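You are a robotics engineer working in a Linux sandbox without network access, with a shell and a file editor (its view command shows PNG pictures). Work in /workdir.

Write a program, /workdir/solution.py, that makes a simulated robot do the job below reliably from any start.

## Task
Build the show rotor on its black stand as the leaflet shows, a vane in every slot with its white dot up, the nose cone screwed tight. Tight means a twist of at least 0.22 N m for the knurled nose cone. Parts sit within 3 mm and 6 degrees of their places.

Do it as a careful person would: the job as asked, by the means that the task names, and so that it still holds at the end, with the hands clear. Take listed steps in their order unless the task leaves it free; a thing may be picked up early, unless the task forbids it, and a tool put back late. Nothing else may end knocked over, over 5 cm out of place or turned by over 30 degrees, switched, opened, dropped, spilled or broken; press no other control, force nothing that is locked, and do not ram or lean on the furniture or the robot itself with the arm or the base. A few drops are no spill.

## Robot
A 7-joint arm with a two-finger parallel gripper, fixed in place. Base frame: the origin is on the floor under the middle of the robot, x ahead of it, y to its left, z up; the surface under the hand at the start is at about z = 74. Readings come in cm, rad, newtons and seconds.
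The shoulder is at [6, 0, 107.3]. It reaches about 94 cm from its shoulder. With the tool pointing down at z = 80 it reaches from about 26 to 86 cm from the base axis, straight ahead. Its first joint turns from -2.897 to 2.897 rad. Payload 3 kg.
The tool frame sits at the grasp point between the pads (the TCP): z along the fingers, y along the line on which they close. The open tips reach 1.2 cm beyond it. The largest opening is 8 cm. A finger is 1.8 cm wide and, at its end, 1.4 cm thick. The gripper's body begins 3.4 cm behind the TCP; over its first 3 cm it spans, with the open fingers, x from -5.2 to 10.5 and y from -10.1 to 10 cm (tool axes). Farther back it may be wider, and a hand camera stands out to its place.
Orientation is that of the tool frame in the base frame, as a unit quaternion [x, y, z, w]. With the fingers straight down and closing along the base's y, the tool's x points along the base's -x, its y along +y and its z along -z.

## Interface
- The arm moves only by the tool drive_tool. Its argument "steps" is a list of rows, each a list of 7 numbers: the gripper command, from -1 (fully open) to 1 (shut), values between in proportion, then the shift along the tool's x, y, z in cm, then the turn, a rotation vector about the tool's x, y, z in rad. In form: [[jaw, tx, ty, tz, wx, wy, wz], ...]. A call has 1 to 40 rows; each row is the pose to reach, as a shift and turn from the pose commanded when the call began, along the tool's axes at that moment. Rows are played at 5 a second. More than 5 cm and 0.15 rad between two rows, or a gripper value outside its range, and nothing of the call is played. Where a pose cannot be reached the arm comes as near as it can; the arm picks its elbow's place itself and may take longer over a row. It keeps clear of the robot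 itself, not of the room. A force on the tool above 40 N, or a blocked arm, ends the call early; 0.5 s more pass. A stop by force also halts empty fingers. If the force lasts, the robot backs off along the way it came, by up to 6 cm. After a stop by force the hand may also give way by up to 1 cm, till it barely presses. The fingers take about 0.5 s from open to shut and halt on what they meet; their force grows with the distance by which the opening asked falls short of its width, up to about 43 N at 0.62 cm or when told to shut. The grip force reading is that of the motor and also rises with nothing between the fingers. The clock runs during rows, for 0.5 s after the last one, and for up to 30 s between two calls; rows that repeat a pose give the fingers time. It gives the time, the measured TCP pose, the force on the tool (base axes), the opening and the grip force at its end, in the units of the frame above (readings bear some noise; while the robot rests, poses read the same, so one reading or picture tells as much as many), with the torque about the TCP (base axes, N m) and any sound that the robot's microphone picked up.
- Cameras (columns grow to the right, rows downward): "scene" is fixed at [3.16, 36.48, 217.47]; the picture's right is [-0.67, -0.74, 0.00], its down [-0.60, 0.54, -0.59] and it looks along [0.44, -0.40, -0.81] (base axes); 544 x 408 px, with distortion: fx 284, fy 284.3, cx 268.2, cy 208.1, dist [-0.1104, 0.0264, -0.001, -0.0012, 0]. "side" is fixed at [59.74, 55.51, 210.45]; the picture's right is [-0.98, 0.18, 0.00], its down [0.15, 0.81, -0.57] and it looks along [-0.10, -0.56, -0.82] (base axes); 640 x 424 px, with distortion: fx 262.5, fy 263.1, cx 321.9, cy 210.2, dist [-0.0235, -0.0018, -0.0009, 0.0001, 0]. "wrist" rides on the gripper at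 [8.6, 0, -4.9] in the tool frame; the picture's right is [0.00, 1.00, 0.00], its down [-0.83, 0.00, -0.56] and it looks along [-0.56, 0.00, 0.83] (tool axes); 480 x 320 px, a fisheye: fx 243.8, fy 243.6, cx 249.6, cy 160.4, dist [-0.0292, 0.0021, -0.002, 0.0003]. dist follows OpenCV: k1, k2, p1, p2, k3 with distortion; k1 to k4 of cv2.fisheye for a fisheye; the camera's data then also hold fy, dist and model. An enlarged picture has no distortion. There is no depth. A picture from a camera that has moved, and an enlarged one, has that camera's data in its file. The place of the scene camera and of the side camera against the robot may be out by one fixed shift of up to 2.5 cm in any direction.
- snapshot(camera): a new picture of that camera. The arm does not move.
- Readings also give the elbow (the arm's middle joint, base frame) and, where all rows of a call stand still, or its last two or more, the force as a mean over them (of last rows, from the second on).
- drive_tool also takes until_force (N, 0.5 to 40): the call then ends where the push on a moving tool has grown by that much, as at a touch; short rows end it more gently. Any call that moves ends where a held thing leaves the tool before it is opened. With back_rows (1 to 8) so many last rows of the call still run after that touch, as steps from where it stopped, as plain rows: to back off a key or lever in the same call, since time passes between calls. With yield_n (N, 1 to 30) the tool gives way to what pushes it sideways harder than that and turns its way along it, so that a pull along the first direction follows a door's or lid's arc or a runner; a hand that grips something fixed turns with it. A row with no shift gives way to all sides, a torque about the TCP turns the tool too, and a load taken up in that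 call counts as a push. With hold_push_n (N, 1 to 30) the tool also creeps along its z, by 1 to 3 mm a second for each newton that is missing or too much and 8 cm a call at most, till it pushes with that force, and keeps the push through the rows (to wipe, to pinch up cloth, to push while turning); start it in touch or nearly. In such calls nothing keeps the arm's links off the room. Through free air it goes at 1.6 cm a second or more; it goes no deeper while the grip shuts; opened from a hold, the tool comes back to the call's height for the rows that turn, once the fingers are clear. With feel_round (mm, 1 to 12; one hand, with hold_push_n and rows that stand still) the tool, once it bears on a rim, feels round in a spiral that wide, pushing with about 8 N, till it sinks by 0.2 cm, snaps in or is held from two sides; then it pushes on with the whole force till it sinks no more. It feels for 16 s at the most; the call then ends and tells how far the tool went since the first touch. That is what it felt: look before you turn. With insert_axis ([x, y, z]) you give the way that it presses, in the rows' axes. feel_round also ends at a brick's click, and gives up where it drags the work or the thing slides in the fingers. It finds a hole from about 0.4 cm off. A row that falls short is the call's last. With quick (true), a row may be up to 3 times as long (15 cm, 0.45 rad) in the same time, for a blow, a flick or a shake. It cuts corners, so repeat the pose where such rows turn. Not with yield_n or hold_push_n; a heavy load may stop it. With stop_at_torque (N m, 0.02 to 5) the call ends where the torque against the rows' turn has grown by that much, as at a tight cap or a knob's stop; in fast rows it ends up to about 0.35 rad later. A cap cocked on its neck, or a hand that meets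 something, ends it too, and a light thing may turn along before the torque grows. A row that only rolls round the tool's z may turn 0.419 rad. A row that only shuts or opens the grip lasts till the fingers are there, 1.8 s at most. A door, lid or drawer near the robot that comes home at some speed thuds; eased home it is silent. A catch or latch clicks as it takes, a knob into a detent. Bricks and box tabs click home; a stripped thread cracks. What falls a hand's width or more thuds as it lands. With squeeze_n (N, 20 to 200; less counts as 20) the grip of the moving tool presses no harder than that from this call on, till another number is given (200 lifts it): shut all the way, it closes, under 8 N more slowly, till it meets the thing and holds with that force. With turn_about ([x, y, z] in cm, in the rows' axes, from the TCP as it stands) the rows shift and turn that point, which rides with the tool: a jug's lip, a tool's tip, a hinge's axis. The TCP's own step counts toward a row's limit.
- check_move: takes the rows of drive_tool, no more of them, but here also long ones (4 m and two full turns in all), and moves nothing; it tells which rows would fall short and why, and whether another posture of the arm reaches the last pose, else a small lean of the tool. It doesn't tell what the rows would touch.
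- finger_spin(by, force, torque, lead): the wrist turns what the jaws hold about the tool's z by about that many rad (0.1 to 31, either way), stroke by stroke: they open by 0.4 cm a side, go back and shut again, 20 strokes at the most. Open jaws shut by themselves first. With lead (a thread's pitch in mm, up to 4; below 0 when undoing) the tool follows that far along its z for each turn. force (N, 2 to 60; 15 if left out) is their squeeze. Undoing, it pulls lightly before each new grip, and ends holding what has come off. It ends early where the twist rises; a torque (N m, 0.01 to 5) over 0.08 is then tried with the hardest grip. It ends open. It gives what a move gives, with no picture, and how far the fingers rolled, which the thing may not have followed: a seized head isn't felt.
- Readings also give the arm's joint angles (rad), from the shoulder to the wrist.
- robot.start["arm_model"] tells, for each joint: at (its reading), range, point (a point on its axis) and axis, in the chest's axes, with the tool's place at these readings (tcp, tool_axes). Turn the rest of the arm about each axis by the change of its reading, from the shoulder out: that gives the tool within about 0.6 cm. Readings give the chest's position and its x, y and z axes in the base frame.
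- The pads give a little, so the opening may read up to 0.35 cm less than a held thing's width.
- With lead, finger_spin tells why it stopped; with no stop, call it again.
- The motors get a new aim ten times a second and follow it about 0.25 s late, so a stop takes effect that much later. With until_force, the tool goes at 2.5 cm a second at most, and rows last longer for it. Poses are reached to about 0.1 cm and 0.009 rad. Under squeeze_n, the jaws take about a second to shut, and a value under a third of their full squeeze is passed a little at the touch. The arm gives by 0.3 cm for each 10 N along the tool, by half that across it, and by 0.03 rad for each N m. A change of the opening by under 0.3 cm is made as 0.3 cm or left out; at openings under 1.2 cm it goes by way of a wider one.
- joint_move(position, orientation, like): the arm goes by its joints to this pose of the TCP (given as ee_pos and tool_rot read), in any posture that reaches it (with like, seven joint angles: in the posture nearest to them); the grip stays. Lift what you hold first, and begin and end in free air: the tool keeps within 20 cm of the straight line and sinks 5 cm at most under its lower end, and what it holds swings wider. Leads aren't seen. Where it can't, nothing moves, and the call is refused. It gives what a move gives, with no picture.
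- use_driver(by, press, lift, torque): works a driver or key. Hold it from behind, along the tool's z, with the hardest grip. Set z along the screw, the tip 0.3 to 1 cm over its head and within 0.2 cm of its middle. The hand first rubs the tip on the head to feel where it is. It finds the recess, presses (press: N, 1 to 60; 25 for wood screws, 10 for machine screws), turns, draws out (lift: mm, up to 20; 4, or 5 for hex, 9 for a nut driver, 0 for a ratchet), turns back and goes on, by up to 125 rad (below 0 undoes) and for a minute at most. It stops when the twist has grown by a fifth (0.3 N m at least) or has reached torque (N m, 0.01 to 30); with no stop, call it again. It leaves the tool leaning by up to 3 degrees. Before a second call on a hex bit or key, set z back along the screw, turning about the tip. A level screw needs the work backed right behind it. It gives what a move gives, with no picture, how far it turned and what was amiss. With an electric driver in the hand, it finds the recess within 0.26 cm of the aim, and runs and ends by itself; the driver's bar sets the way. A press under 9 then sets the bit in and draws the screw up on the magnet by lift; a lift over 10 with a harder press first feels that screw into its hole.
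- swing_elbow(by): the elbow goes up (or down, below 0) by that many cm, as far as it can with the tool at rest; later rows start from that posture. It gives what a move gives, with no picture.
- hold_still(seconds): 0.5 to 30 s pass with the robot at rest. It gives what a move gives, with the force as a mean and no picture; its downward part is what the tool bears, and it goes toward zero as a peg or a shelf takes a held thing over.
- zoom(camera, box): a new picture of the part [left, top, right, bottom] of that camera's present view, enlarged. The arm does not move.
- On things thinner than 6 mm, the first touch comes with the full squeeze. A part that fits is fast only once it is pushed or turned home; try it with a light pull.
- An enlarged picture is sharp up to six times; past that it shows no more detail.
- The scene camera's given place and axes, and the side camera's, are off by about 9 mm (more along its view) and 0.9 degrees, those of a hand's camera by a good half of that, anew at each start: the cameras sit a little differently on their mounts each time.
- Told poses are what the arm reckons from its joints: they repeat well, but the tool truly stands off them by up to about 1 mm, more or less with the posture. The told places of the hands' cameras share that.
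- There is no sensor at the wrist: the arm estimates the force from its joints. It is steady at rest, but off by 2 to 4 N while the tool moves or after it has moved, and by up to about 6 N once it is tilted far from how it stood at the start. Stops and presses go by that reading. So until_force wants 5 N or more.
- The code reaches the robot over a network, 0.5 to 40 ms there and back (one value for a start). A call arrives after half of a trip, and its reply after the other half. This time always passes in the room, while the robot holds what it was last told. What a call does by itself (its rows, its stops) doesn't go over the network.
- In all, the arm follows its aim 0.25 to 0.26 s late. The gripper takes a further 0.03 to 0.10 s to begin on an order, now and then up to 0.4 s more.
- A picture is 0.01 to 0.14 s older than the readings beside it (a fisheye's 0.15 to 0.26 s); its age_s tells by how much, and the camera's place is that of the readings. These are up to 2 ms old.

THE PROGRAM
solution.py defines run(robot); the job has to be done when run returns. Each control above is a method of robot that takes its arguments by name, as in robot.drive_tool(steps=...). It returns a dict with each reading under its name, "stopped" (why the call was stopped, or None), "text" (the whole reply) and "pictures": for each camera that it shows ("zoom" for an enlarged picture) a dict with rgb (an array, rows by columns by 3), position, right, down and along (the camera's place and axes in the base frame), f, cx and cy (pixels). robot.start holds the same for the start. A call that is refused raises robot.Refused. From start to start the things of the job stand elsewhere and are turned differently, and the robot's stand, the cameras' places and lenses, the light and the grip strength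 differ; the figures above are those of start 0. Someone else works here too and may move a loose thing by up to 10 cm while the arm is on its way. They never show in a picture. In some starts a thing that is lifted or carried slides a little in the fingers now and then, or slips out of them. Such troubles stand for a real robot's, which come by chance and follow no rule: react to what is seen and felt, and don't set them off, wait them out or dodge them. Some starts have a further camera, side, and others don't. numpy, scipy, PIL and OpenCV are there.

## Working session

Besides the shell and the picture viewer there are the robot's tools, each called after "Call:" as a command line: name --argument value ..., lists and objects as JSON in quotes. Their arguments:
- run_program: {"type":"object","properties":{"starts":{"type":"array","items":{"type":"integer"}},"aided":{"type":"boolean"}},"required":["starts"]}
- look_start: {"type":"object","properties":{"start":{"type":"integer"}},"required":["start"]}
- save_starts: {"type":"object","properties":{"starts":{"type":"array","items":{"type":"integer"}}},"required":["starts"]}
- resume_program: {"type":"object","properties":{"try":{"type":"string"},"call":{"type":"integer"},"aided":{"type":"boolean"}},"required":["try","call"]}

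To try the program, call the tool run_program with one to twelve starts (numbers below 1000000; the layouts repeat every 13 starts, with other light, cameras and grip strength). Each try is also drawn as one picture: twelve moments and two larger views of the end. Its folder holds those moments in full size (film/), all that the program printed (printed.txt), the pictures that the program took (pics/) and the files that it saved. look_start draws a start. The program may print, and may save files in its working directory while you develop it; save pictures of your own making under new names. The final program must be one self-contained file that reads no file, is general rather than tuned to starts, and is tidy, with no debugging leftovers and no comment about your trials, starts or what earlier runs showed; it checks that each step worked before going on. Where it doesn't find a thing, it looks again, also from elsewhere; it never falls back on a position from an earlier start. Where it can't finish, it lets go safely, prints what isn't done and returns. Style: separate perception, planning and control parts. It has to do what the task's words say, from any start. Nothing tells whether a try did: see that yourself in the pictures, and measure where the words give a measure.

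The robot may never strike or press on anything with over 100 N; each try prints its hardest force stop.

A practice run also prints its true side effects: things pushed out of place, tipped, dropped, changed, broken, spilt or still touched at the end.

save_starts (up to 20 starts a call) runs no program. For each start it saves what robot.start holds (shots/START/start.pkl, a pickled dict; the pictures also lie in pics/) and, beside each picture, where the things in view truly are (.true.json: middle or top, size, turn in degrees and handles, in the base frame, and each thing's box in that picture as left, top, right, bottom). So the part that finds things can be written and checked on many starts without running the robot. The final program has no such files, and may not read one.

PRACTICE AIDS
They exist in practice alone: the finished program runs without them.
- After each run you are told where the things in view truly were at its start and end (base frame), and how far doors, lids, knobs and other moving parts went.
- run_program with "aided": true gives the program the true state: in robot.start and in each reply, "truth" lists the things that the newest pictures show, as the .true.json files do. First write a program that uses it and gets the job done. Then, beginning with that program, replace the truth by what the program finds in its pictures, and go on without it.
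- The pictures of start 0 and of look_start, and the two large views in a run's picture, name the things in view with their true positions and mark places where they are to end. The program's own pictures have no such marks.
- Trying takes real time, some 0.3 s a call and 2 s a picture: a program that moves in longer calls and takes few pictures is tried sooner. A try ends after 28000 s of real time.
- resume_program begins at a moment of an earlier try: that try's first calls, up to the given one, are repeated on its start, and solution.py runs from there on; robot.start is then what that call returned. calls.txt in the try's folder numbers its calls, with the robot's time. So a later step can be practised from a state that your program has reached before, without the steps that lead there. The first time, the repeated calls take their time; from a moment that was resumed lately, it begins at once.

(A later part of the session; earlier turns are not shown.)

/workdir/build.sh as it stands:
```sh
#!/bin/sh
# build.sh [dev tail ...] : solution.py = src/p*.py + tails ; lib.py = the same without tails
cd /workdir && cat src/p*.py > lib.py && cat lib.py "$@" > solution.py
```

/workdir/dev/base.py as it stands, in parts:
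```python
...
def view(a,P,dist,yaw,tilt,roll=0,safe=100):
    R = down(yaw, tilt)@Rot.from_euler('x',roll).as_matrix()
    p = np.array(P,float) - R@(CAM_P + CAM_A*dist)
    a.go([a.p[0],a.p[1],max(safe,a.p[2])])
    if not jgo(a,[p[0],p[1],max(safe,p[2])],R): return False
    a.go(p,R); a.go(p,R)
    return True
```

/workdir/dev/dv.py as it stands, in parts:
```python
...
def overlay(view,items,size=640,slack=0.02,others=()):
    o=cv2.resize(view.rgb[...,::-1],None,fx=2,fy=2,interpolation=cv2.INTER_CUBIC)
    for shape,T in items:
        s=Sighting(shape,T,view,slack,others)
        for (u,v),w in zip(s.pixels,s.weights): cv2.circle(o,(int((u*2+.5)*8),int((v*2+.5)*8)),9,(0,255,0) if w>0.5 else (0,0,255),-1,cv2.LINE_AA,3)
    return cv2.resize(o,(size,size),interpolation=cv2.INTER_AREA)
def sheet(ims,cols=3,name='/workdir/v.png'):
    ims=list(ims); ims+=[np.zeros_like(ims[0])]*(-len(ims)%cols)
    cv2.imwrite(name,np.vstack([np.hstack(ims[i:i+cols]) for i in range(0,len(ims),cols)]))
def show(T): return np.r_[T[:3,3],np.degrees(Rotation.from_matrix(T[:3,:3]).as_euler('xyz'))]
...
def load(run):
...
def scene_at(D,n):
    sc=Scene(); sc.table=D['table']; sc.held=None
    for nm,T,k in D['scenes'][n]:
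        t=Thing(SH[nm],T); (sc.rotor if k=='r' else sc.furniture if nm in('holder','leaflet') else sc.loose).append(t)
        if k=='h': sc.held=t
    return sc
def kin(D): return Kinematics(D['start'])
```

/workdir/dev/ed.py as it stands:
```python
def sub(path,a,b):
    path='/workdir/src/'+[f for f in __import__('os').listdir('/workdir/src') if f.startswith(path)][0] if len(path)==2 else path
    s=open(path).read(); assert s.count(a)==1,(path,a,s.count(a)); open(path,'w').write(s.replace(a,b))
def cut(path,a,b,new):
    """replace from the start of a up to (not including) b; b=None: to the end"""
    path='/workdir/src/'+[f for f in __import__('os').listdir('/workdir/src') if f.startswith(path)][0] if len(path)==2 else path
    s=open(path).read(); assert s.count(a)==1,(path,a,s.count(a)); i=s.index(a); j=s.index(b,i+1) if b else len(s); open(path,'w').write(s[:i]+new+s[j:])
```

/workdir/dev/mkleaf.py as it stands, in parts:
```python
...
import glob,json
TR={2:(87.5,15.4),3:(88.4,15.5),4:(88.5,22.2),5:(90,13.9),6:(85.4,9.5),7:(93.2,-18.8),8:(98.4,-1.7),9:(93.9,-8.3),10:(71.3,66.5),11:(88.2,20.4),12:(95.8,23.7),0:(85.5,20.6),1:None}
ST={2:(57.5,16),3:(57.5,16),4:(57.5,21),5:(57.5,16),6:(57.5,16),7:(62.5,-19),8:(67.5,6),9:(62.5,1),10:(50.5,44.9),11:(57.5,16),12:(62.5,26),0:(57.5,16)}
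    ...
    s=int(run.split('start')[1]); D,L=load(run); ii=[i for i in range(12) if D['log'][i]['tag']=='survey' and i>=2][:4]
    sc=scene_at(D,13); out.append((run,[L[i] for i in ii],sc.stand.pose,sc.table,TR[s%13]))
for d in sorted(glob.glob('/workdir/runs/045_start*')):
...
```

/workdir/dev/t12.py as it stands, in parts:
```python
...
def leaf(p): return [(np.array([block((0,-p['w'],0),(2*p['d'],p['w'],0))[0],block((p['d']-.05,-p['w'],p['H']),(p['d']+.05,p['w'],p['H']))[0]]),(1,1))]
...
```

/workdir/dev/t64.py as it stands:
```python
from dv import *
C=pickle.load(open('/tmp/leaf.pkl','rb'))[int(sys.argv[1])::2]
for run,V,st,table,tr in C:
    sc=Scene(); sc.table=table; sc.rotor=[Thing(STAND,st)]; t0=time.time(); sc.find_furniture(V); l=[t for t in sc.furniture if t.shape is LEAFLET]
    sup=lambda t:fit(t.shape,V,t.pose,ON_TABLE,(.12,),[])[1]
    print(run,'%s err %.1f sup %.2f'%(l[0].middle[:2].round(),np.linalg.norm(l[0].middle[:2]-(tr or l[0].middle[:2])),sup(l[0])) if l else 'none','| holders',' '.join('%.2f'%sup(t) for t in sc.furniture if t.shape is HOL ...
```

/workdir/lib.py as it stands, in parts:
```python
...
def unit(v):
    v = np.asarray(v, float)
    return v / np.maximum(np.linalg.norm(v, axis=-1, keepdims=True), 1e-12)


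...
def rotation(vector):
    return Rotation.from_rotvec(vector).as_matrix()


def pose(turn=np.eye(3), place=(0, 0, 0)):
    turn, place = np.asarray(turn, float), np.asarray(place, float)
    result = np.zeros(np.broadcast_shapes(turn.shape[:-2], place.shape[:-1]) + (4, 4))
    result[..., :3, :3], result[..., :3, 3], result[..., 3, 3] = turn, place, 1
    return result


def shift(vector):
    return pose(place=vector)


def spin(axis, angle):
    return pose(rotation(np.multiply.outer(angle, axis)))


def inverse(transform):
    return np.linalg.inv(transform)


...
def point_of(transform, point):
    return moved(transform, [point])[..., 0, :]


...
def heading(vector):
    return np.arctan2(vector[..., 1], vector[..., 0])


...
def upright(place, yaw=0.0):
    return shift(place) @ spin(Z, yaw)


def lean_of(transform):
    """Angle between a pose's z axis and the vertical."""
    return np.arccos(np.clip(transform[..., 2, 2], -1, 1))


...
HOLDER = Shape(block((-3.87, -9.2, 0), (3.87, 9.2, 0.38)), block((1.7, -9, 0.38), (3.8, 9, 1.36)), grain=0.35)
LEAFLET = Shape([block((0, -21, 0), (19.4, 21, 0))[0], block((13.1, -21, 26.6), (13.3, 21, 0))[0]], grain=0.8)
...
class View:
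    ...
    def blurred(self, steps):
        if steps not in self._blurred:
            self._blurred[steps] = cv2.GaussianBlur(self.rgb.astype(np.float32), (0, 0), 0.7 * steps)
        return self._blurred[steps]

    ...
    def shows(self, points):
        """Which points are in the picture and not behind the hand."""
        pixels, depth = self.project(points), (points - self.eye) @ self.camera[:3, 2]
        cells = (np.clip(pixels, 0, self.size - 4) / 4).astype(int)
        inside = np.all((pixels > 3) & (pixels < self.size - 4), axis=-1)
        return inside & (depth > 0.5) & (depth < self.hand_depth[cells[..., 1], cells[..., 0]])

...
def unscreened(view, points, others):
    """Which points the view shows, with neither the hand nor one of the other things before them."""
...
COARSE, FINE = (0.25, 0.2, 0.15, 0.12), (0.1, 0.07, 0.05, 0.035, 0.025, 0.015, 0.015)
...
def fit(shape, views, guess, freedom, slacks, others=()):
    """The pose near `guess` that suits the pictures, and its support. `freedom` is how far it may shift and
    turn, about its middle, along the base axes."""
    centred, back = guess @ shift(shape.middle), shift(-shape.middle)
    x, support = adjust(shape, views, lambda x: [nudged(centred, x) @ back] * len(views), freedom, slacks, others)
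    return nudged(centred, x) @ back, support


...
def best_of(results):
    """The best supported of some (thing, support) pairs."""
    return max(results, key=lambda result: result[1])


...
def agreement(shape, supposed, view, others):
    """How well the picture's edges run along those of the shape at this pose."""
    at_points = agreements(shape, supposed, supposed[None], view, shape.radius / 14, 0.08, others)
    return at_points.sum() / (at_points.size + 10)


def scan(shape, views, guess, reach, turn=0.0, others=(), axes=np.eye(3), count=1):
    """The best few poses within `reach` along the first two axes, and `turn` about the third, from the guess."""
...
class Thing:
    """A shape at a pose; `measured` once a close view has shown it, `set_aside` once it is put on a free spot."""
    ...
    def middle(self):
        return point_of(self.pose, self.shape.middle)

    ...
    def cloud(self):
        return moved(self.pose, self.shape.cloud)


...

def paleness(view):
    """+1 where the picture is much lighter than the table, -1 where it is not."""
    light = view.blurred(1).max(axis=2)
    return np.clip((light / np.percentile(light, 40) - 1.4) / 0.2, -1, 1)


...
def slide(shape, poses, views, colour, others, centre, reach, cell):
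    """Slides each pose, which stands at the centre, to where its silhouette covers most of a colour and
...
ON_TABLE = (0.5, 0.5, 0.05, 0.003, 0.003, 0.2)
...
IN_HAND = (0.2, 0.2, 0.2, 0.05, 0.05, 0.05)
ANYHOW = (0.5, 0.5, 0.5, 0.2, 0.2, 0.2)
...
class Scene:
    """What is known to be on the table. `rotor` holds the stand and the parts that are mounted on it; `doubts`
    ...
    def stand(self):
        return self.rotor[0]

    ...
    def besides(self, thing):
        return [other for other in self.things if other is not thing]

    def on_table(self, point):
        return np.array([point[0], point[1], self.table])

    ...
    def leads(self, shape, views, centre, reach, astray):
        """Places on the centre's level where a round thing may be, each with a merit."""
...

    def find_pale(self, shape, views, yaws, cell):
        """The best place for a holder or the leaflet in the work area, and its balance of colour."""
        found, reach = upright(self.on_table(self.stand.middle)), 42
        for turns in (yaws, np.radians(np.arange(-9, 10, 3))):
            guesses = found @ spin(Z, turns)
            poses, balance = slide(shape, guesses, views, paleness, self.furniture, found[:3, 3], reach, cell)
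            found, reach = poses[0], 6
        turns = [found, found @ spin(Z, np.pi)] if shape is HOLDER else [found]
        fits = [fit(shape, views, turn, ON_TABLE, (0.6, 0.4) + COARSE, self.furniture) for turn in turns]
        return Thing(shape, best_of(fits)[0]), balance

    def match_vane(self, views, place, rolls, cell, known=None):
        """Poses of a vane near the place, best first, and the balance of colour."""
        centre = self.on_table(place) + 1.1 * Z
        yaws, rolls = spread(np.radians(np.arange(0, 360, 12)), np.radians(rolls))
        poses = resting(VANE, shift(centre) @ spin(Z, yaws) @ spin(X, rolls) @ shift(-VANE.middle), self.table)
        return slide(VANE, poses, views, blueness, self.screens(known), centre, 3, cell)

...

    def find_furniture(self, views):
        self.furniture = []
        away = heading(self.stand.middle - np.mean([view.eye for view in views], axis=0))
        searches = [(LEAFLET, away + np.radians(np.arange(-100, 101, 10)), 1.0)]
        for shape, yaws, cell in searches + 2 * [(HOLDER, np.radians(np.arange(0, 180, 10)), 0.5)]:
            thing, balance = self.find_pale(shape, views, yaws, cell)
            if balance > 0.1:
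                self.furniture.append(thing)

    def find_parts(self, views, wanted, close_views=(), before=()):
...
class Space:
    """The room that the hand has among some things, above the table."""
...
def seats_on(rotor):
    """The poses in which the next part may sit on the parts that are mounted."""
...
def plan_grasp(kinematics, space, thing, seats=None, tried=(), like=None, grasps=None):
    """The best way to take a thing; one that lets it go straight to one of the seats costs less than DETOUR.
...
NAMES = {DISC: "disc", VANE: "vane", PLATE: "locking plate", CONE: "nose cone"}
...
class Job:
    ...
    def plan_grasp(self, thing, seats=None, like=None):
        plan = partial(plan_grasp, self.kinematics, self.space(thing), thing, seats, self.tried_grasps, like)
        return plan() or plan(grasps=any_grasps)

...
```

```bash
cd /workdir/dev; sed -i 's/    sc=scene_at(D,13); out.append/    sc=scene_at(D,len(L)-1)\n    if not sc.rotor: continue\n    out.append/' mkleaf.py; python3 mkleaf.py; python3 t64.py 0 > /tmp/a.txt & python3 t64.py 1 > /tmp/b.txt; wait; sort /tmp/a.txt /tmp/b.txt
```

```text
67
014_start1 [78. 65.] err 0.0 sup 0.89 | holders 0.86 0.84 1.9s
014_start10 [72. 67.] err 0.4 sup 0.89 | holders 0.87 0.84 1.7s
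014_start11 [89. 20.] err 0.5 sup 0.76 | holders 0.86 0.85 1.7s
014_start12 [97. 24.] err 1.3 sup 0.61 | holders 0.88 0.86 1.3s
014_start2 [88. 16.] err 0.6 sup 0.83 | holders 0.86 0.81 1.9s
014_start3 [86. 16.] err 2.4 sup 0.82 | holders 0.85 0.85 1.1s
014_start4 [89. 22.] err 0.5 sup 0.77 | holders 0.82 0.87 1.2s
014_start5 [90. 14.] err 0.4 sup 0.89 | holders 0.87 0.86 1.3s
014_start6 [86.  9.] err 0.8 sup 0.60 | holders 0.86 0.86 1.1s
014_start7 [ 94. -19.] err 1.0 sup 0.64 | holders 0.87 0.83 1.1s
014_start8 [99. -2.] err 0.5 sup 0.90 | holders 0.87 0.85 1.1s
014_start9 [95. -8.] err 1.3 sup 0.68 | holders 0.87 0.86 1.2s
015_start14 [78. 65.] err 0.0 sup 0.77 | holders 0.79 0.67 1.1s
015_start15 [88. 15.] err 0.4 sup 0.79 | holders 0.82 0.75 1.4s
015_start16 [86. 15.] err 2.3 sup 0.79 | holders 0.85 0.84 1.2s
015_start17 [89. 22.] err 0.7 sup 0.62 | holders 0.74 0.78 1.4s
015_start18 [91. 15.] err 1.0 sup 0.62 | holders 0.75 0.77 1.1s
015_start19 [86.  9.] err 0.4 sup 0.76 | holders 0.78 0.78 1.3s
015_start20 [ 93. -19.] err 0.5 sup 0.68 | holders 0.78 0.80 1.1s
015_start21 [99. -2.] err 0.9 sup 0.67 | holders 0.80 0.66 1.5s
015_start22 [95. -8.] err 1.3 sup 0.66 | holders 0.79 0.81 1.1s
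015_start23 [72. 67.] err 0.7 sup 0.87 | holders 0.80 0.84 1.5s
015_start24 [89. 20.] err 0.9 sup 0.65 | holders 0.82 0.79 1.2s
015_start25 [97. 23.] err 1.2 sup 0.70 | holders 0.88 0.80 1.5s
021_start26 [86. 20.] err 0.9 sup 0.59 | holders 0.72 0.73 1.1s
021_start27 [78. 65.] err 0.0 sup 0.84 | holders 0.77 0.72 1.2s
021_start28 [88. 16.] err 0.4 sup 0.78 | holders 0.84 0.74 1.2s
021_start29 [86. 15.] err 2.4 sup 0.81 | holders 0.82 0.82 1.6s
021_start30 [89. 22.] err 0.4 sup 0.74 | holders 0.80 0.83 1.6s
021_start31 [90. 14.] err 0.5 sup 0.82 | holders 0.74 0.69 1.3s
034_start32 [86.  9.] err 0.7 sup 0.59 | holders 0.76 0.81 1.4s
034_start33 [ 94. -19.] err 1.2 sup 0.63 | holders 0.81 0.79 1.3s
034_start34 [99. -2.] err 0.9 sup 0.65 | holders 0.75 0.73 1.5s
034_start35 [100.  -6.] err 6.9 sup 0.38 | holders 0.75 0.74 1.4s
034_start36 [72. 67.] err 0.6 sup 0.87 | holders 0.85 0.80 1.3s
034_start37 [89. 20.] err 0.7 sup 0.76 | holders 0.76 0.81 1.2s
034_start38 [96. 24.] err 0.3 sup 0.85 | holders 0.85 0.82 1.2s
034_start39 [86. 20.] err 0.5 sup 0.74 | holders 0.81 0.80 1.2s
034_start40 [78. 65.] err 0.0 sup 0.89 | holders 0.84 0.80 1.8s
034_start41 [88. 16.] err 0.7 sup 0.65 | holders 0.82 0.74 1.3s
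044_start42 [86. 16.] err 2.4 sup 0.72 | holders 0.80 0.77 2.0s
044_start43 [89. 22.] err 0.8 sup 0.61 | holders 0.83 0.76 1.6s
044_start44 [91. 14.] err 0.7 sup 0.87 | holders 0.87 0.86 2.1s
044_start45 [86.  9.] err 0.5 sup 0.81 | holders 0.81 0.80 1.7s
044_start46 [ 94. -19.] err 0.7 sup 0.84 | holders 0.78 0.74 1.3s
044_start47 [99. -2.] err 0.3 sup 0.87 | holders 0.86 0.83 1.7s
044_start48 [94. -8.] err 0.4 sup 0.69 | holders 0.82 0.77 1.2s
044_start49 [72. 67.] err 1.2 sup 0.81 | holders 0.83 0.81 1.7s
044_start50 [89. 21.] err 0.8 sup 0.67 | holders 0.79 0.80 1.2s
044_start51 [96. 24.] err 0.3 sup 0.67 | holders 0.77 0.77 1.7s
044_start52 [86. 21.] err 0.7 sup 0.66 | holders 0.86 0.83 1.3s
044_start53 [79. 65.] err 0.0 sup 0.78 | holders 0.84 0.78 1.7s
045_start54 [88. 16.] err 0.8 sup 0.61 | holders 0.59 0.71 1.6s
045_start55 [99. 34.] err 21.3 sup 0.38 | holders 0.29 0.61 1.1s
045_start56 [88. 22.] err 0.5 sup 0.68 | holders 0.79 0.84 1.8s
045_start57 [91. 13.] err 1.0 sup 0.77 | holders 0.70 0.70 1.3s
045_start58 [86.  9.] err 1.1 sup 0.70 | holders 0.67 0.71 1.5s
045_start59 [ 94. -20.] err 1.1 sup 0.70 | holders 0.69 0.68 1.6s
045_start60 [100.  -1.] err 1.7 sup 0.70 | holders 0.79 0.76 1.1s
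045_start61 [95. -8.] err 1.5 sup 0.68 | holders 0.85 0.78 1.9s
045_start62 [72. 66.] err 1.2 sup 0.77 | holders 0.80 0.81 1.5s
045_start63 [89. 21.] err 1.4 sup 0.64 | holders 0.72 0.71 1.2s
045_start64 [95. 24.] err 0.7 sup 0.87 | holders 0.83 0.74 1.7s
045_start65 [86. 21.] err 0.8 sup 0.64 | holders 0.64 0.66 1.5s
046_start55 [99. 34.] err 20.7 sup 0.39 | holders 0.77 0.78 1.3s
046_start56 [89. 22.] err 0.5 sup 0.68 | holders 0.81 0.83 1.9s
046_start59 [ 94. -19.] err 0.8 sup 0.82 | holders 0.81 0.78 1.3s
```

```bash
cd /workdir; PYTHONPATH=dev:$PYTHONPATH python3 - <<'E'
from ed import *
sub('p4','''def paleness(view):
    """+1 where the picture is much lighter than the table, -1 where it is not."""
    light = view.blurred(1).max(axis=2)
    return np.clip((light / np.percentile(light, 40) - 1.4) / 0.2, -1, 1)
''','''def paleness(view, channel, times):
    """+1 where the picture's chosen channel is well over so many times as light as the table, -1 where it is not."""
    light = channel(view.blurred(1), axis=2)
    return np.clip((light / (np.percentile(light, 40) + 1) - times) / 0.2, -1, 1)


# Ways to tell paper and white plastic from the table, and from a light floor beyond it.
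PALE = [partial(paleness, channel=channel, times=times) for times in (1.4, 1.7) for channel in (np.max, np.min)]
''')
cut('p4','    def find_pale(','    def match_vane(','''    def find_pale(self, shape, views, yaws, cell, colour):
        """The best place for a holder or the leaflet in the work area, and its support."""
        found, reach = upright(self.on_table(self.stand.middle)), 42
        for turns in (yaws, np.radians(np.arange(-9, 10, 3))):
            guesses = found @ spin(Z, turns)
            poses, balance = slide(shape, guesses, views, colour, self.furniture, found[:3, 3], reach, cell)
            found, reach = poses[0], 6
        guesses = [found, found @ spin(Z, np.pi)] if shape is HOLDER else [found, *scan(shape, views, found, 6, 0.15)]
        slacks = (0.6, 0.4) + COARSE
        found, support = best_of(fit(shape, views, guess, ON_TABLE, slacks, self.furniture) for guess in guesses)
        return Thing(shape, found), support * (balance > 0.1)

''')
sub('p4','''            thing, balance = self.find_pale(shape, views, yaws, cell)
            if balance > 0.1:
                self.furniture.append(thing)
''','''            thing, support = best_of(self.find_pale(shape, views, yaws, cell, colour) for colour in PALE)
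            if support:
                self.furniture.append(thing)
''')
E
./build.sh; cd dev; sed -i 's/3:(88.4,15.5)/3:(86,15.5)/' mkleaf.py; python3 mkleaf.py; sed -i "s/' '.join('%.2f'%sup(t) for t/' '.join('%s %.2f'%(t.middle[:2].round(),sup(t)) for t/" t64.py;  python3 t64.py 0 > /tmp/a.txt & python3 t64.py 1 > /tmp/b.txt; wait; sort /tmp/a.txt /tmp/b.txt | awk '{split($1,a,"start"); print a[2]%13, $0}' | sort -n | cut -d' ' -f2-
```

```text
67
021_start26 [86. 20.] err 0.5 sup 0.66 | holders [67. 36.] 0.72 [67. -4.] 0.73 4.2s
034_start39 [86. 20.] err 0.5 sup 0.74 | holders [67. 36.] 0.81 [67. -4.] 0.80 5.3s
044_start52 [86. 21.] err 0.7 sup 0.66 | holders [67. 36.] 0.86 [67. -4.] 0.83 9.2s
045_start65 [86. 21.] err 0.8 sup 0.64 | holders [67. 36.] 0.64 [67. -4.] 0.66 8.2s
014_start1 [78. 65.] err 0.0 sup 0.89 | holders [43. 66.] 0.86 [69. 34.] 0.84 5.8s
015_start14 [78. 65.] err 0.0 sup 0.77 | holders [43. 66.] 0.80 [69. 34.] 0.67 4.4s
021_start27 [78. 65.] err 0.0 sup 0.84 | holders [43. 66.] 0.77 [69. 34.] 0.72 4.3s
034_start40 [78. 65.] err 0.0 sup 0.89 | holders [43. 66.] 0.84 [69. 34.] 0.80 4.4s
044_start53 [78. 65.] err 0.0 sup 0.86 | holders [43. 66.] 0.84 [69. 34.] 0.78 6.9s
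014_start2 [88. 16.] err 0.6 sup 0.83 | holders [64. 39.] 0.86 [67. -4.] 0.81 4.3s
015_start15 [88. 15.] err 0.4 sup 0.79 | holders [64. 39.] 0.82 [67. -4.] 0.75 5.1s
021_start28 [88. 16.] err 0.4 sup 0.79 | holders [64. 39.] 0.84 [67. -4.] 0.74 4.7s
034_start41 [88. 16.] err 0.7 sup 0.65 | holders [64. 39.] 0.82 [67. -4.] 0.74 4.3s
045_start54 [113.  52.] err 44.9 sup 0.63 | holders [64. 40.] 0.76 [68. -4.] 0.71 8.3s
014_start3 [86. 16.] err 0.1 sup 0.82 | holders [67. -6.] 0.85 [67. 36.] 0.85 6.1s
015_start16 [86. 15.] err 0.3 sup 0.79 | holders [67. -6.] 0.85 [67. 36.] 0.84 4.2s
021_start29 [86. 15.] err 0.2 sup 0.81 | holders [67. -6.] 0.82 [67. 36.] 0.82 4.8s
044_start42 [86. 16.] err 0.2 sup 0.72 | holders [67. -6.] 0.80 [67. 36.] 0.77 4.8s
045_start55 [85. 15.] err 0.7 sup 0.66 | holders [67. 36.] 0.61 [67. -6.] 0.58 7.5s
046_start55 [86. 16.] err 0.2 sup 0.80 | holders [67. -6.] 0.78 [67. 36.] 0.78 7.1s
014_start4 [89. 22.] err 0.5 sup 0.77 | holders [66.  2.] 0.82 [66. 41.] 0.87 4.3s
015_start17 [89. 22.] err 0.5 sup 0.68 | holders [66.  2.] 0.74 [66. 42.] 0.78 5.4s
021_start30 [89. 22.] err 0.4 sup 0.74 | holders [66.  2.] 0.80 [66. 41.] 0.83 4.3s
044_start43 [89. 22.] err 0.5 sup 0.74 | holders [66. 41.] 0.83 [66.  2.] 0.76 4.1s
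045_start56 [88. 22.] err 0.3 sup 0.76 | holders [65.  2.] 0.79 [65. 41.] 0.84 7.9s
046_start56 [89. 22.] err 0.5 sup 0.68 | holders [66.  2.] 0.81 [66. 41.] 0.83 6.9s
014_start5 [90. 14.] err 0.4 sup 0.89 | holders [67. 36.] 0.87 [67. -4.] 0.86 4.5s
015_start18 [91. 14.] err 0.8 sup 0.77 | holders [68. 36.] 0.75 [68. -4.] 0.77 5.9s
021_start31 [90. 14.] err 0.5 sup 0.82 | holders [68. 36.] 0.74 [67. -4.] 0.71 4.5s
044_start44 [91. 14.] err 0.7 sup 0.87 | holders [68. 36.] 0.87 [68. -4.] 0.86 5.8s
045_start57 [91. 13.] err 1.0 sup 0.77 | holders [68. 36.] 0.70 [68. -5.] 0.70 8.5s
014_start6 [86.  9.] err 0.8 sup 0.63 | holders [67. -4.] 0.86 [67. 35.] 0.86 4.3s
015_start19 [86.  9.] err 0.4 sup 0.76 | holders [67. -4.] 0.78 [67. 35.] 0.78 4.2s
034_start32 [85.  9.] err 0.2 sup 0.68 | holders [67. -4.] 0.81 [66. 35.] 0.76 4.2s
044_start45 [86.  9.] err 0.5 sup 0.81 | holders [67. 35.] 0.81 [67. -4.] 0.80 4.3s
045_start58 [86.  9.] err 1.1 sup 0.70 | holders [68. -5.] 0.74 [67. 34.] 0.67 7.4s
014_start7 [ 94. -19.] err 1.0 sup 0.64 | holders [ 72. -39.] 0.87 [72.  1.] 0.83 4.4s
015_start20 [ 93. -19.] err 0.1 sup 0.82 | holders [ 72. -39.] 0.78 [72.  1.] 0.80 4.5s
034_start33 [ 94. -19.] err 1.2 sup 0.63 | holders [ 73. -39.] 0.81 [73.  1.] 0.79 4.2s
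044_start46 [ 94. -19.] err 0.7 sup 0.84 | holders [ 73. -39.] 0.78 [72.  1.] 0.74 6.6s
045_start59 [ 94. -20.] err 1.1 sup 0.70 | holders [ 72. -40.] 0.69 [72.  0.] 0.68 8.0s
046_start59 [ 94. -19.] err 0.8 sup 0.82 | holders [ 73. -39.] 0.81 [73.  1.] 0.78 7.0s
014_start8 [99. -2.] err 0.4 sup 0.91 | holders [76. 32.] 0.87 [ 80. -15.] 0.85 4.0s
015_start21 [99. -2.] err 0.1 sup 0.74 | holders [76. 32.] 0.80 [ 79. -15.] 0.66 4.1s
034_start34 [99. -2.] err 0.9 sup 0.65 | holders [76. 32.] 0.75 [ 80. -15.] 0.73 4.2s
044_start47 [99. -2.] err 0.3 sup 0.87 | holders [76. 32.] 0.86 [ 80. -15.] 0.83 4.3s
045_start60 [100.  -1.] err 1.1 sup 0.80 | holders [77. 32.] 0.79 [ 80. -14.] 0.76 8.7s
014_start9 [95. -8.] err 1.3 sup 0.68 | holders [72. 21.] 0.87 [ 74. -18.] 0.86 5.6s
015_start22 [94. -8.] err 0.4 sup 0.68 | holders [72. 21.] 0.79 [ 74. -18.] 0.81 4.3s
034_start35 [98. -7.] err 4.0 sup 0.39 | holders [72. 21.] 0.75 [ 74. -18.] 0.74 4.4s
044_start48 [94. -8.] err 0.4 sup 0.69 | holders [73. 21.] 0.82 [ 74. -18.] 0.77 7.1s
045_start61 [95. -7.] err 1.1 sup 0.89 | holders [73. 22.] 0.85 [ 74. -17.] 0.78 8.3s
014_start10 [72. 67.] err 0.4 sup 0.90 | holders [44. 66.] 0.87 [69. 40.] 0.84 4.8s
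015_start23 [72. 67.] err 0.7 sup 0.87 | holders [44. 65.] 0.80 [69. 40.] 0.84 4.1s
034_start36 [72. 67.] err 0.5 sup 0.89 | holders [44. 66.] 0.85 [69. 40.] 0.80 4.2s
044_start49 [72. 67.] err 1.1 sup 0.83 | holders [44. 66.] 0.83 [69. 40.] 0.81 5.2s
045_start62 [72. 66.] err 1.2 sup 0.77 | holders [44. 65.] 0.80 [69. 39.] 0.81 7.2s
014_start11 [89. 20.] err 0.5 sup 0.76 | holders [67. 36.] 0.86 [67. -4.] 0.85 4.4s
015_start24 [89. 20.] err 0.9 sup 0.65 | holders [67. 36.] 0.82 [67. -4.] 0.79 4.2s
034_start37 [89. 20.] err 0.7 sup 0.76 | holders [68. 36.] 0.76 [68. -4.] 0.81 4.7s
044_start50 [89. 21.] err 0.8 sup 0.67 | holders [67. 36.] 0.79 [67. -4.] 0.80 5.8s
045_start63 [89. 21.] err 1.4 sup 0.64 | holders [67. 37.] 0.72 [68. -3.] 0.72 7.9s
014_start12 [96. 24.] err 0.4 sup 0.88 | holders [72. 46.] 0.88 [72.  6.] 0.86 4.7s
015_start25 [96. 24.] err 0.3 sup 0.71 | holders [72. 46.] 0.88 [72.  6.] 0.80 4.1s
034_start38 [96. 24.] err 0.3 sup 0.85 | holders [72. 46.] 0.85 [72.  6.] 0.82 4.5s
044_start51 [96. 24.] err 0.3 sup 0.67 | holders [72. 46.] 0.77 [72.  6.] 0.77 4.4s
045_start64 [95. 24.] err 0.7 sup 0.87 | holders [71. 46.] 0.83 [72.  6.] 0.74 9.9s
```

```bash
cd /workdir/dev; cat > t65.py <<'E'
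from dv import *
ims=[]
for run,V,st,table,tr in pickle.load(open('/tmp/leaf.pkl','rb')):
    if run not in ('045_start54','034_start35','046_start55'): continue
    sc=Scene(); sc.table=table; sc.rotor=[Thing(STAND,st)]
    away=heading(sc.stand.middle-np.mean([v.eye for v in V],axis=0)); R=[sc.find_pale(LEAFLET,V,away+np.radians(np.arange(-100,101,10)),1.0,c) for c in PALE]
    for t,s in R: print(run,t.middle[:2].round(),'%.2f'%s,'shown %.2f'%np.mean([v.shows(t.cloud).mean() for v in V]),'agree %.2f'%np.mean([agreement(LEAFLET,t.pose,v,[]) for v in V]),tr)
    t=best_of(R)[0]; ims+=[overlay(v,[(LEAFLET,t.pose)],330,slack=.2) for v in V]
sheet(ims[:8],4)
E
python3 t65.py
```

```text
034_start35 [98. -7.] 0.39 shown 0.35 agree 0.20 (93.9, -8.3)
034_start35 [98. -7.] 0.39 shown 0.35 agree 0.20 (93.9, -8.3)
034_start35 [118.  24.] 0.00 shown 0.02 agree 0.06 (93.9, -8.3)
034_start35 [117.  22.] 0.00 shown 0.02 agree 0.05 (93.9, -8.3)
046_start55 [100.  35.] 0.41 shown 0.27 agree 0.09 (86, 15.5)
046_start55 [86. 16.] 0.80 shown 0.51 agree 0.57 (86, 15.5)
046_start55 [110.  60.] 0.00 shown 0.00 agree 0.00 (86, 15.5)
046_start55 [110.  60.] 0.00 shown 0.00 agree 0.00 (86, 15.5)
045_start54 [88. 16.] 0.62 shown 0.47 agree 0.52 (87.5, 15.4)
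045_start54 [88. 16.] 0.62 shown 0.47 agree 0.52 (87.5, 15.4)
045_start54 [113.  52.] 0.64 shown 0.01 agree 0.13 (87.5, 15.4)
045_start54 [113.  52.] 0.64 shown 0.01 agree 0.13 (87.5, 15.4)
```

View /workdir/v.png

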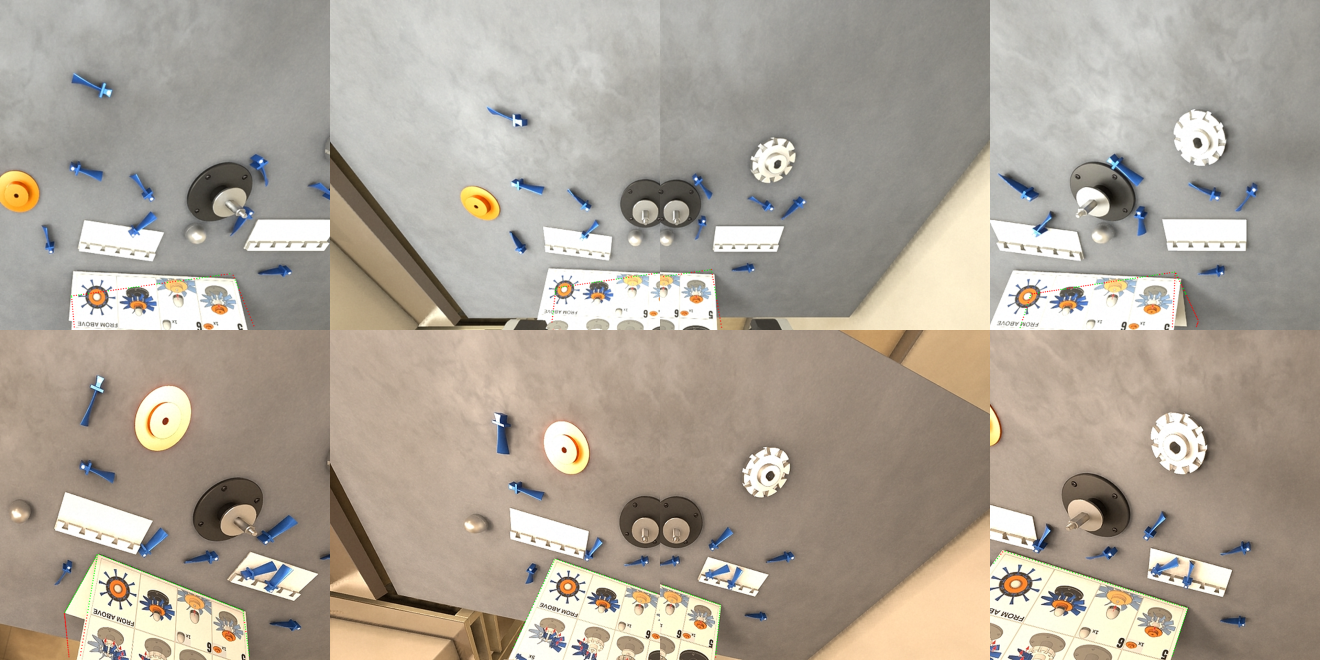

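```bash
cd /workdir; PYTHONPATH=dev:$PYTHONPATH python3 - <<'E'
from ed import *
sub('p4','for times in (1.4, 1.7) for','for times in (1.2, 1.45) for')
sub('p4','''        slacks = (0.6, 0.4) + COARSE
        found, support = best_of(fit(shape, views, guess, ON_TABLE, slacks, self.furniture) for guess in guesses)
        return Thing(shape, found), support * (balance > 0.1)
''','''        fits = [fit(shape, views, guess, ON_TABLE, (0.6, 0.4) + COARSE, self.furniture)[0] for guess in guesses]
        found, merit = best_of((at, sum(agreement(shape, at, view, self.furniture) for view in views)) for at in fits)
        return Thing(shape, found), merit * (balance > 0.1)
''')
sub('p4','in the work area, and its support."""','in the work area, and how well its edges are borne out."""')
sub('p4','''            thing, support = best_of(self.find_pale(shape, views, yaws, cell, colour) for colour in PALE)
            if support:
''','''            thing, merit = best_of(self.find_pale(shape, views, yaws, cell, colour) for colour in PALE)
            if merit > 0:
''')
E
./build.sh; cd dev; python3 t64.py 0 > /tmp/a.txt & python3 t64.py 1 > /tmp/b.txt; wait; sort /tmp/a.txt /tmp/b.txt | awk '{split($1,a,"start"); print a[2]%13, $0}' | sort -n | cut -d' ' -f2- | sed 's/_start/s/; s/holders//; s/  */ /g'
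```

```text
021s26 [86. 20.] err 0.5 sup 0.66 | [67. 36.] 0.72 [67. -4.] 0.73 7.2s
034s39 [86. 20.] err 0.5 sup 0.74 | [67. 36.] 0.81 [67. -4.] 0.80 7.0s
044s52 [86. 21.] err 0.7 sup 0.66 | [67. 36.] 0.86 [67. -4.] 0.83 5.7s
045s65 [86. 21.] err 0.8 sup 0.64 | [67. 36.] 0.64 [67. -4.] 0.66 6.6s
014s1 [78. 65.] err 0.0 sup 0.89 | [43. 66.] 0.86 [69. 34.] 0.84 8.2s
015s14 [78. 65.] err 0.0 sup 0.77 | [43. 66.] 0.80 [69. 34.] 0.67 8.2s
021s27 [78. 65.] err 0.0 sup 0.84 | [43. 66.] 0.77 [69. 34.] 0.72 4.8s
034s40 [78. 65.] err 0.0 sup 0.89 | [43. 66.] 0.84 [69. 34.] 0.80 6.7s
044s53 [78. 65.] err 0.0 sup 0.86 | [43. 66.] 0.84 [69. 34.] 0.78 5.4s
014s2 [88. 16.] err 0.6 sup 0.83 | [64. 39.] 0.86 [67. -4.] 0.81 9.4s
015s15 [88. 15.] err 0.4 sup 0.79 | [64. 39.] 0.82 [67. -4.] 0.75 7.5s
021s28 [88. 16.] err 0.4 sup 0.79 | [64. 39.] 0.84 [67. -4.] 0.74 7.0s
034s41 [88. 16.] err 0.8 sup 0.69 | [64. 39.] 0.82 [67. -4.] 0.74 7.1s
045s54 [88. 16.] err 0.8 sup 0.61 | [64. 40.] 0.76 [68. -4.] 0.71 4.9s
014s3 [86. 16.] err 0.1 sup 0.82 | [67. -6.] 0.85 [67. 36.] 0.85 10.0s
015s16 [86. 15.] err 0.3 sup 0.79 | [67. -6.] 0.85 [67. 36.] 0.84 7.8s
021s29 [86. 15.] err 0.2 sup 0.81 | [67. -6.] 0.82 [67. 36.] 0.82 7.8s
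044s42 [86. 16.] err 0.2 sup 0.72 | [67. -6.] 0.80 [67. 36.] 0.77 6.2s
045s55 [85. 15.] err 0.6 sup 0.74 | [67. -6.] 0.58 [67. 36.] 0.61 7.0s
046s55 [86. 16.] err 0.2 sup 0.80 | [67. -6.] 0.78 [67. 36.] 0.77 5.6s
014s4 [89. 22.] err 0.5 sup 0.77 | [66. 41.] 0.87 [66. 2.] 0.82 8.1s
015s17 [89. 23.] err 0.6 sup 0.70 | [66. 42.] 0.78 [66. 3.] 0.73 6.9s
021s30 [89. 22.] err 0.4 sup 0.74 | [66. 41.] 0.83 [66. 2.] 0.80 5.4s
044s43 [89. 22.] err 0.5 sup 0.74 | [66. 41.] 0.83 [66. 2.] 0.76 8.5s
045s56 [88. 22.] err 0.3 sup 0.76 | [65. 41.] 0.84 [65. 2.] 0.79 5.4s
046s56 [89. 22.] err 0.5 sup 0.68 | [66. 41.] 0.83 [66. 2.] 0.81 6.7s
014s5 [90. 14.] err 0.4 sup 0.89 | [67. 36.] 0.87 [67. -4.] 0.86 9.1s
015s18 [91. 14.] err 0.8 sup 0.77 | [68. 36.] 0.75 [68. -4.] 0.77 6.7s
021s31 [90. 14.] err 0.5 sup 0.82 | [68. 36.] 0.74 [67. -4.] 0.69 7.5s
044s44 [91. 14.] err 0.7 sup 0.87 | [68. 36.] 0.87 [68. -4.] 0.86 6.0s
045s57 [91. 13.] err 1.0 sup 0.77 | [68. 36.] 0.70 [68. -5.] 0.70 6.1s
014s6 [86. 9.] err 0.7 sup 0.64 | [67. -4.] 0.86 [67. 35.] 0.86 7.9s
015s19 [86. 9.] err 0.4 sup 0.76 | [67. -4.] 0.78 [67. 35.] 0.78 7.2s
034s32 [85. 9.] err 0.2 sup 0.68 | [67. -4.] 0.81 [66. 35.] 0.76 6.3s
044s45 [86. 9.] err 0.5 sup 0.81 | [67. -4.] 0.80 [67. 35.] 0.81 8.4s
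045s58 [86. 9.] err 1.1 sup 0.70 | [68. -5.] 0.71 [67. 34.] 0.67 5.9s
014s7 [ 94. -19.] err 1.0 sup 0.64 | [ 72. -39.] 0.87 [72. 1.] 0.83 9.2s
015s20 [ 93. -19.] err 0.1 sup 0.82 | [ 72. -39.] 0.78 [72. 1.] 0.80 5.3s
034s33 [ 94. -19.] err 1.2 sup 0.63 | [ 73. -39.] 0.81 [73. 1.] 0.79 5.3s
044s46 [ 94. -19.] err 0.7 sup 0.84 | [ 73. -39.] 0.78 [72. 1.] 0.74 7.8s
045s59 [ 93. -20.] err 1.0 sup 0.67 | [ 72. -40.] 0.69 [72. 0.] 0.68 5.1s
046s59 [ 94. -19.] err 0.8 sup 0.82 | [ 73. -39.] 0.81 [73. 1.] 0.78 7.1s
014s8 [99. -2.] err 0.4 sup 0.91 | [76. 32.] 0.87 [ 80. -15.] 0.85 7.8s
015s21 [99. -2.] err 0.1 sup 0.74 | [76. 32.] 0.80 [ 79. -15.] 0.66 5.1s
034s34 [99. -2.] err 0.6 sup 0.81 | [76. 32.] 0.75 [ 80. -15.] 0.73 6.8s
044s47 [99. -2.] err 0.3 sup 0.87 | [76. 32.] 0.86 [ 80. -15.] 0.83 6.4s
045s60 [100. -1.] err 1.1 sup 0.80 | [77. 32.] 0.79 [ 80. -14.] 0.76 6.6s
014s9 [94. -8.] err 0.5 sup 0.88 | [72. 21.] 0.87 [ 74. -18.] 0.86 8.4s
015s22 [94. -8.] err 0.6 sup 0.81 | [72. 21.] 0.79 [ 74. -18.] 0.81 5.6s
034s35 [94. -8.] err 0.6 sup 0.74 | [72. 21.] 0.75 [ 74. -18.] 0.74 7.0s
044s48 [94. -8.] err 0.4 sup 0.69 | [73. 21.] 0.82 [ 74. -18.] 0.77 7.4s
045s61 [95. -7.] err 1.1 sup 0.89 | [73. 22.] 0.85 [ 74. -17.] 0.78 5.1s
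014s10 [72. 67.] err 0.4 sup 0.90 | [44. 66.] 0.87 [69. 40.] 0.84 8.6s
015s23 [72. 67.] err 0.7 sup 0.87 | [44. 65.] 0.80 [69. 40.] 0.84 5.1s
034s36 [72. 67.] err 0.5 sup 0.89 | [44. 66.] 0.85 [69. 40.] 0.80 6.8s
044s49 [72. 67.] err 1.1 sup 0.83 | [44. 66.] 0.83 [69. 40.] 0.81 5.7s
045s62 [72. 66.] err 1.2 sup 0.77 | [44. 65.] 0.80 [69. 39.] 0.81 6.6s
014s11 [89. 20.] err 0.5 sup 0.76 | [67. 36.] 0.86 [67. -4.] 0.85 7.9s
015s24 [89. 20.] err 0.9 sup 0.65 | [67. 36.] 0.82 [67. -4.] 0.79 6.1s
034s37 [89. 20.] err 0.7 sup 0.76 | [68. 36.] 0.76 [68. -4.] 0.81 5.9s
044s50 [89. 21.] err 0.8 sup 0.67 | [67. 36.] 0.79 [67. -4.] 0.80 5.9s
045s63 [89. 21.] err 1.4 sup 0.64 | [67. 37.] 0.72 [68. -3.] 0.71 5.3s
014s12 [96. 24.] err 0.4 sup 0.88 | [72. 46.] 0.88 [72. 6.] 0.86 10.0s
015s25 [96. 24.] err 0.3 sup 0.71 | [72. 46.] 0.88 [72. 6.] 0.80 5.1s
034s38 [96. 24.] err 0.2 sup 0.83 | [72. 46.] 0.85 [72. 6.] 0.82 5.6s
044s51 [96. 24.] err 0.3 sup 0.67 | [72. 46.] 0.77 [72. 6.] 0.77 5.1s
045s64 [95. 24.] err 0.7 sup 0.87 | [71. 46.] 0.83 [72. 6.] 0.74 5.5s
```

```bash
cd /workdir; cp -r src src_bak_2045; PYTHONPATH=dev:$PYTHONPATH python3 - <<'E'
from ed import *
sub('p4','''    def find_furniture(self, views):
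        self.furniture = []
''','''    def find_furniture(self, views):
        """Finds the leaflet and the vane holders. A leaflet that the views do not show stays where it was last seen."""
        before, self.furniture = self.furniture, []
''')
sub('p4','''                self.furniture.append(thing)
''','''                self.furniture.append(thing)
            elif shape is LEAFLET:
                self.furniture += [other for other in before if other.shape is LEAFLET]
''')
E
./build.sh; cd dev; cat > t66.py <<'E'
from dv import *
D,L=load('046_start55')
for a in (32,118,151):
    sc=scene_at(D,a); sc.find_furniture([L[i] for i in range(a,a+4)]); print(a,[(NAMES[t.shape],t.middle[:2].round()) for t in sc.furniture])
D,L=load('046_start59'); c=np.array([59.8,-12.3,78.4])
for a,b in ((30,35),(52,58),(76,82)):
    close=[L[i] for i in range(a,b)]; sc=scene_at(D,b+17); sc.loose=[t for t in sc.loose if t.shape is not DISC]; centre=sc.on_table(sc.stand.middle)
    print('high',[(p-c)[:2].round() for p,_ in sc.leads(DISC,close,centre+9*Z,8,True)]); print('low',[(p-c)[:2].round() for p,_ in sc.leads(DISC,close,centre,12,True)])
    out=unit((c-centre)*[1,1,0]); T=pose(rotation(np.cross(Z,out)*.68),c)@shift(-DISC.middle); others=[sc.stand]
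    t0=time.time(); g=scan(DISC,close[:1],T,1.5,np.pi/10,others,axes=T[:3,:3].T)[0]; t1=time.time(); f,s=fit(DISC,close[:1],g,ANYHOW,COARSE,others); t2=time.time(); ag=agreement(DISC,f,close[0],others); t3=time.time()
    f2,s2=fit(DISC,close,f,ANYHOW,(.4,)+COARSE,others)
    print('times %.3f %.3f %.3f'%(t1-t0,t2-t1,t3-t2),s,ag,s2,point_of(f2,DISC.middle)-c,np.degrees(lean_of(f2)),[round(fit(DISC,[v],f2,IN_HAND,FINE,others)[1],2) for v in close],[round(unscreened(v,sc.on_table(c)+DISC.cloud[::20],others).mean(),2) for v in close])
    th=Thing(DISC,f2,True); sc.loose.append(th); K=kin(D); sp=Space(sc.besides(th),sc.table)
    for g in (None,any_grasps):
        p=plan_grasp(K,sp,th,seats_on(sc.rotor),grasps=g); print(p and (p.cost,p.aside,show(p.tool),show(inverse(p.tool)@th.pose)))
E
python3 t66.py
```

```text
32 [('leaflet', array([86., 16.])), ('holder', array([67., 36.])), ('holder', array([67., -6.]))]
118 [('leaflet', array([90., 15.])), ('holder', array([67., 37.])), ('holder', array([67., -6.]))]
151 [('leaflet', array([94., 14.])), ('holder', array([67., 37.])), ('holder', array([67., -6.]))]
high [array([ 2., -7.]), array([ 11., -14.]), array([ 9., -5.]), array([ 10., -10.]), array([ 9., -1.])]
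low [array([11.,  5.]), array([1., 1.]), array([10.,  1.]), array([ 10., -18.]), array([-9.,  0.])]
times 0.243 0.140 0.051 0.7801546967834445 0.42275766 0.71316199332495 [0.003 0.002 0.039] 37.44965259932602 [np.float64(0.68), np.float64(0.65), np.float64(0.59), np.float64(0.68), np.float64(0.68)] [np.float64(0.82), np.float64(0.49), np.float64(0.78), np.float64(0.84), np.float64(0.84)]
(np.float64(4.885870872995968e-05), (np.float64(0.0), np.float64(0.0), np.float64(0.0)), array([  59.47 ,  -11.515,   79.551, -149.78 ,   23.257,  168.893]), array([ -0.  ,   0.  ,   3.55, 180.  ,   0.  , 150.  ]))
(np.float64(13.547998475662926), (np.float64(0.0), np.float64(0.0), np.float64(0.0)), array([ 59.945, -11.52 ,  80.052, 180.   ,   0.   , 108.   ]), array([ -1.999,  -0.261,   3.32 , 143.016,   6.358,  93.339]))
high [array([  7., -14.]), array([-4., -9.]), array([0., 1.]), array([ 2., -6.]), array([  7., -11.])]
low [array([-1.,  0.]), array([ 11., -18.]), array([ 15., -19.]), array([11.,  1.]), array([-3., -3.])]
times 0.058 0.108 0.049 0.8008807136472477 0.458942 0.7584043909571845 [-0.023 -0.015  0.008] 37.23043414779003 [np.float64(0.69), np.float64(0.63), np.float64(0.68), np.float64(0.72), np.float64(0.68), np.float64(0.66)] [np.float64(0.82), np.float64(0.65), np.float64(0.83), np.float64(0.84), np.float64(0.84), np.float64(0.82)]
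(np.float64(5.805608132424256e-05), (np.float64(-0.4999999999999998), np.float64(0.8660254037844387), np.float64(0.0)), array([  59.45 ,  -11.533,   79.523, -149.762,   22.839,  169.032]), array([ -0.  ,  -0.  ,   3.55, 180.  ,   0.  , 150.  ]))
(np.float64(13.491141338462576), (np.float64(-0.4999999999999998), np.float64(0.8660254037844387), np.float64(0.0)), array([ 59.501, -11.675,  80.024, 180.   ,   0.   , 108.   ]), array([ -1.99 ,   0.171,   3.327, 143.183,   5.975,  93.225]))
high [array([ 2., -7.]), array([-4., -9.]), array([  6., -10.]), array([ 8., -7.]), array([-4., -3.])]
low [array([0., 3.]), array([-1., -0.]), array([ 2., -0.]), array([-9., -1.]), array([ 11., -18.])]
times 0.065 0.106 0.049 0.7874209810151558 0.45076185 0.7486573221573907 [-0.023 -0.023 -0.002] 37.62580565357392 [np.float64(0.69), np.float64(0.66), np.float64(0.71), np.float64(0.68), np.float64(0.7), np.float64(0.69)] [np.float64(0.82), np.float64(0.49), np.float64(0.68), np.float64(0.84), np.float64(0.84), np.float64(0.84)]
(np.float64(5.9096971321481734e-05), (np.float64(-0.4999999999999998), np.float64(0.8660254037844387), np.float64(0.0)), array([  59.441,  -11.537,   79.506, -149.619,   23.352,  169.04 ]), array([  0.  ,  -0.  ,   3.55, 180.  ,   0.  , 150.  ]))
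(np.float64(13.56375122692955), (np.float64(-0.4999999999999998), np.float64(0.8660254037844387), np.float64(0.0)), array([ 59.917, -11.542,  80.008, 180.   ,   0.   , 108.   ]), array([ -2.007,  -0.258,   3.314, 142.84 ,   6.38 ,  93.236]))
```

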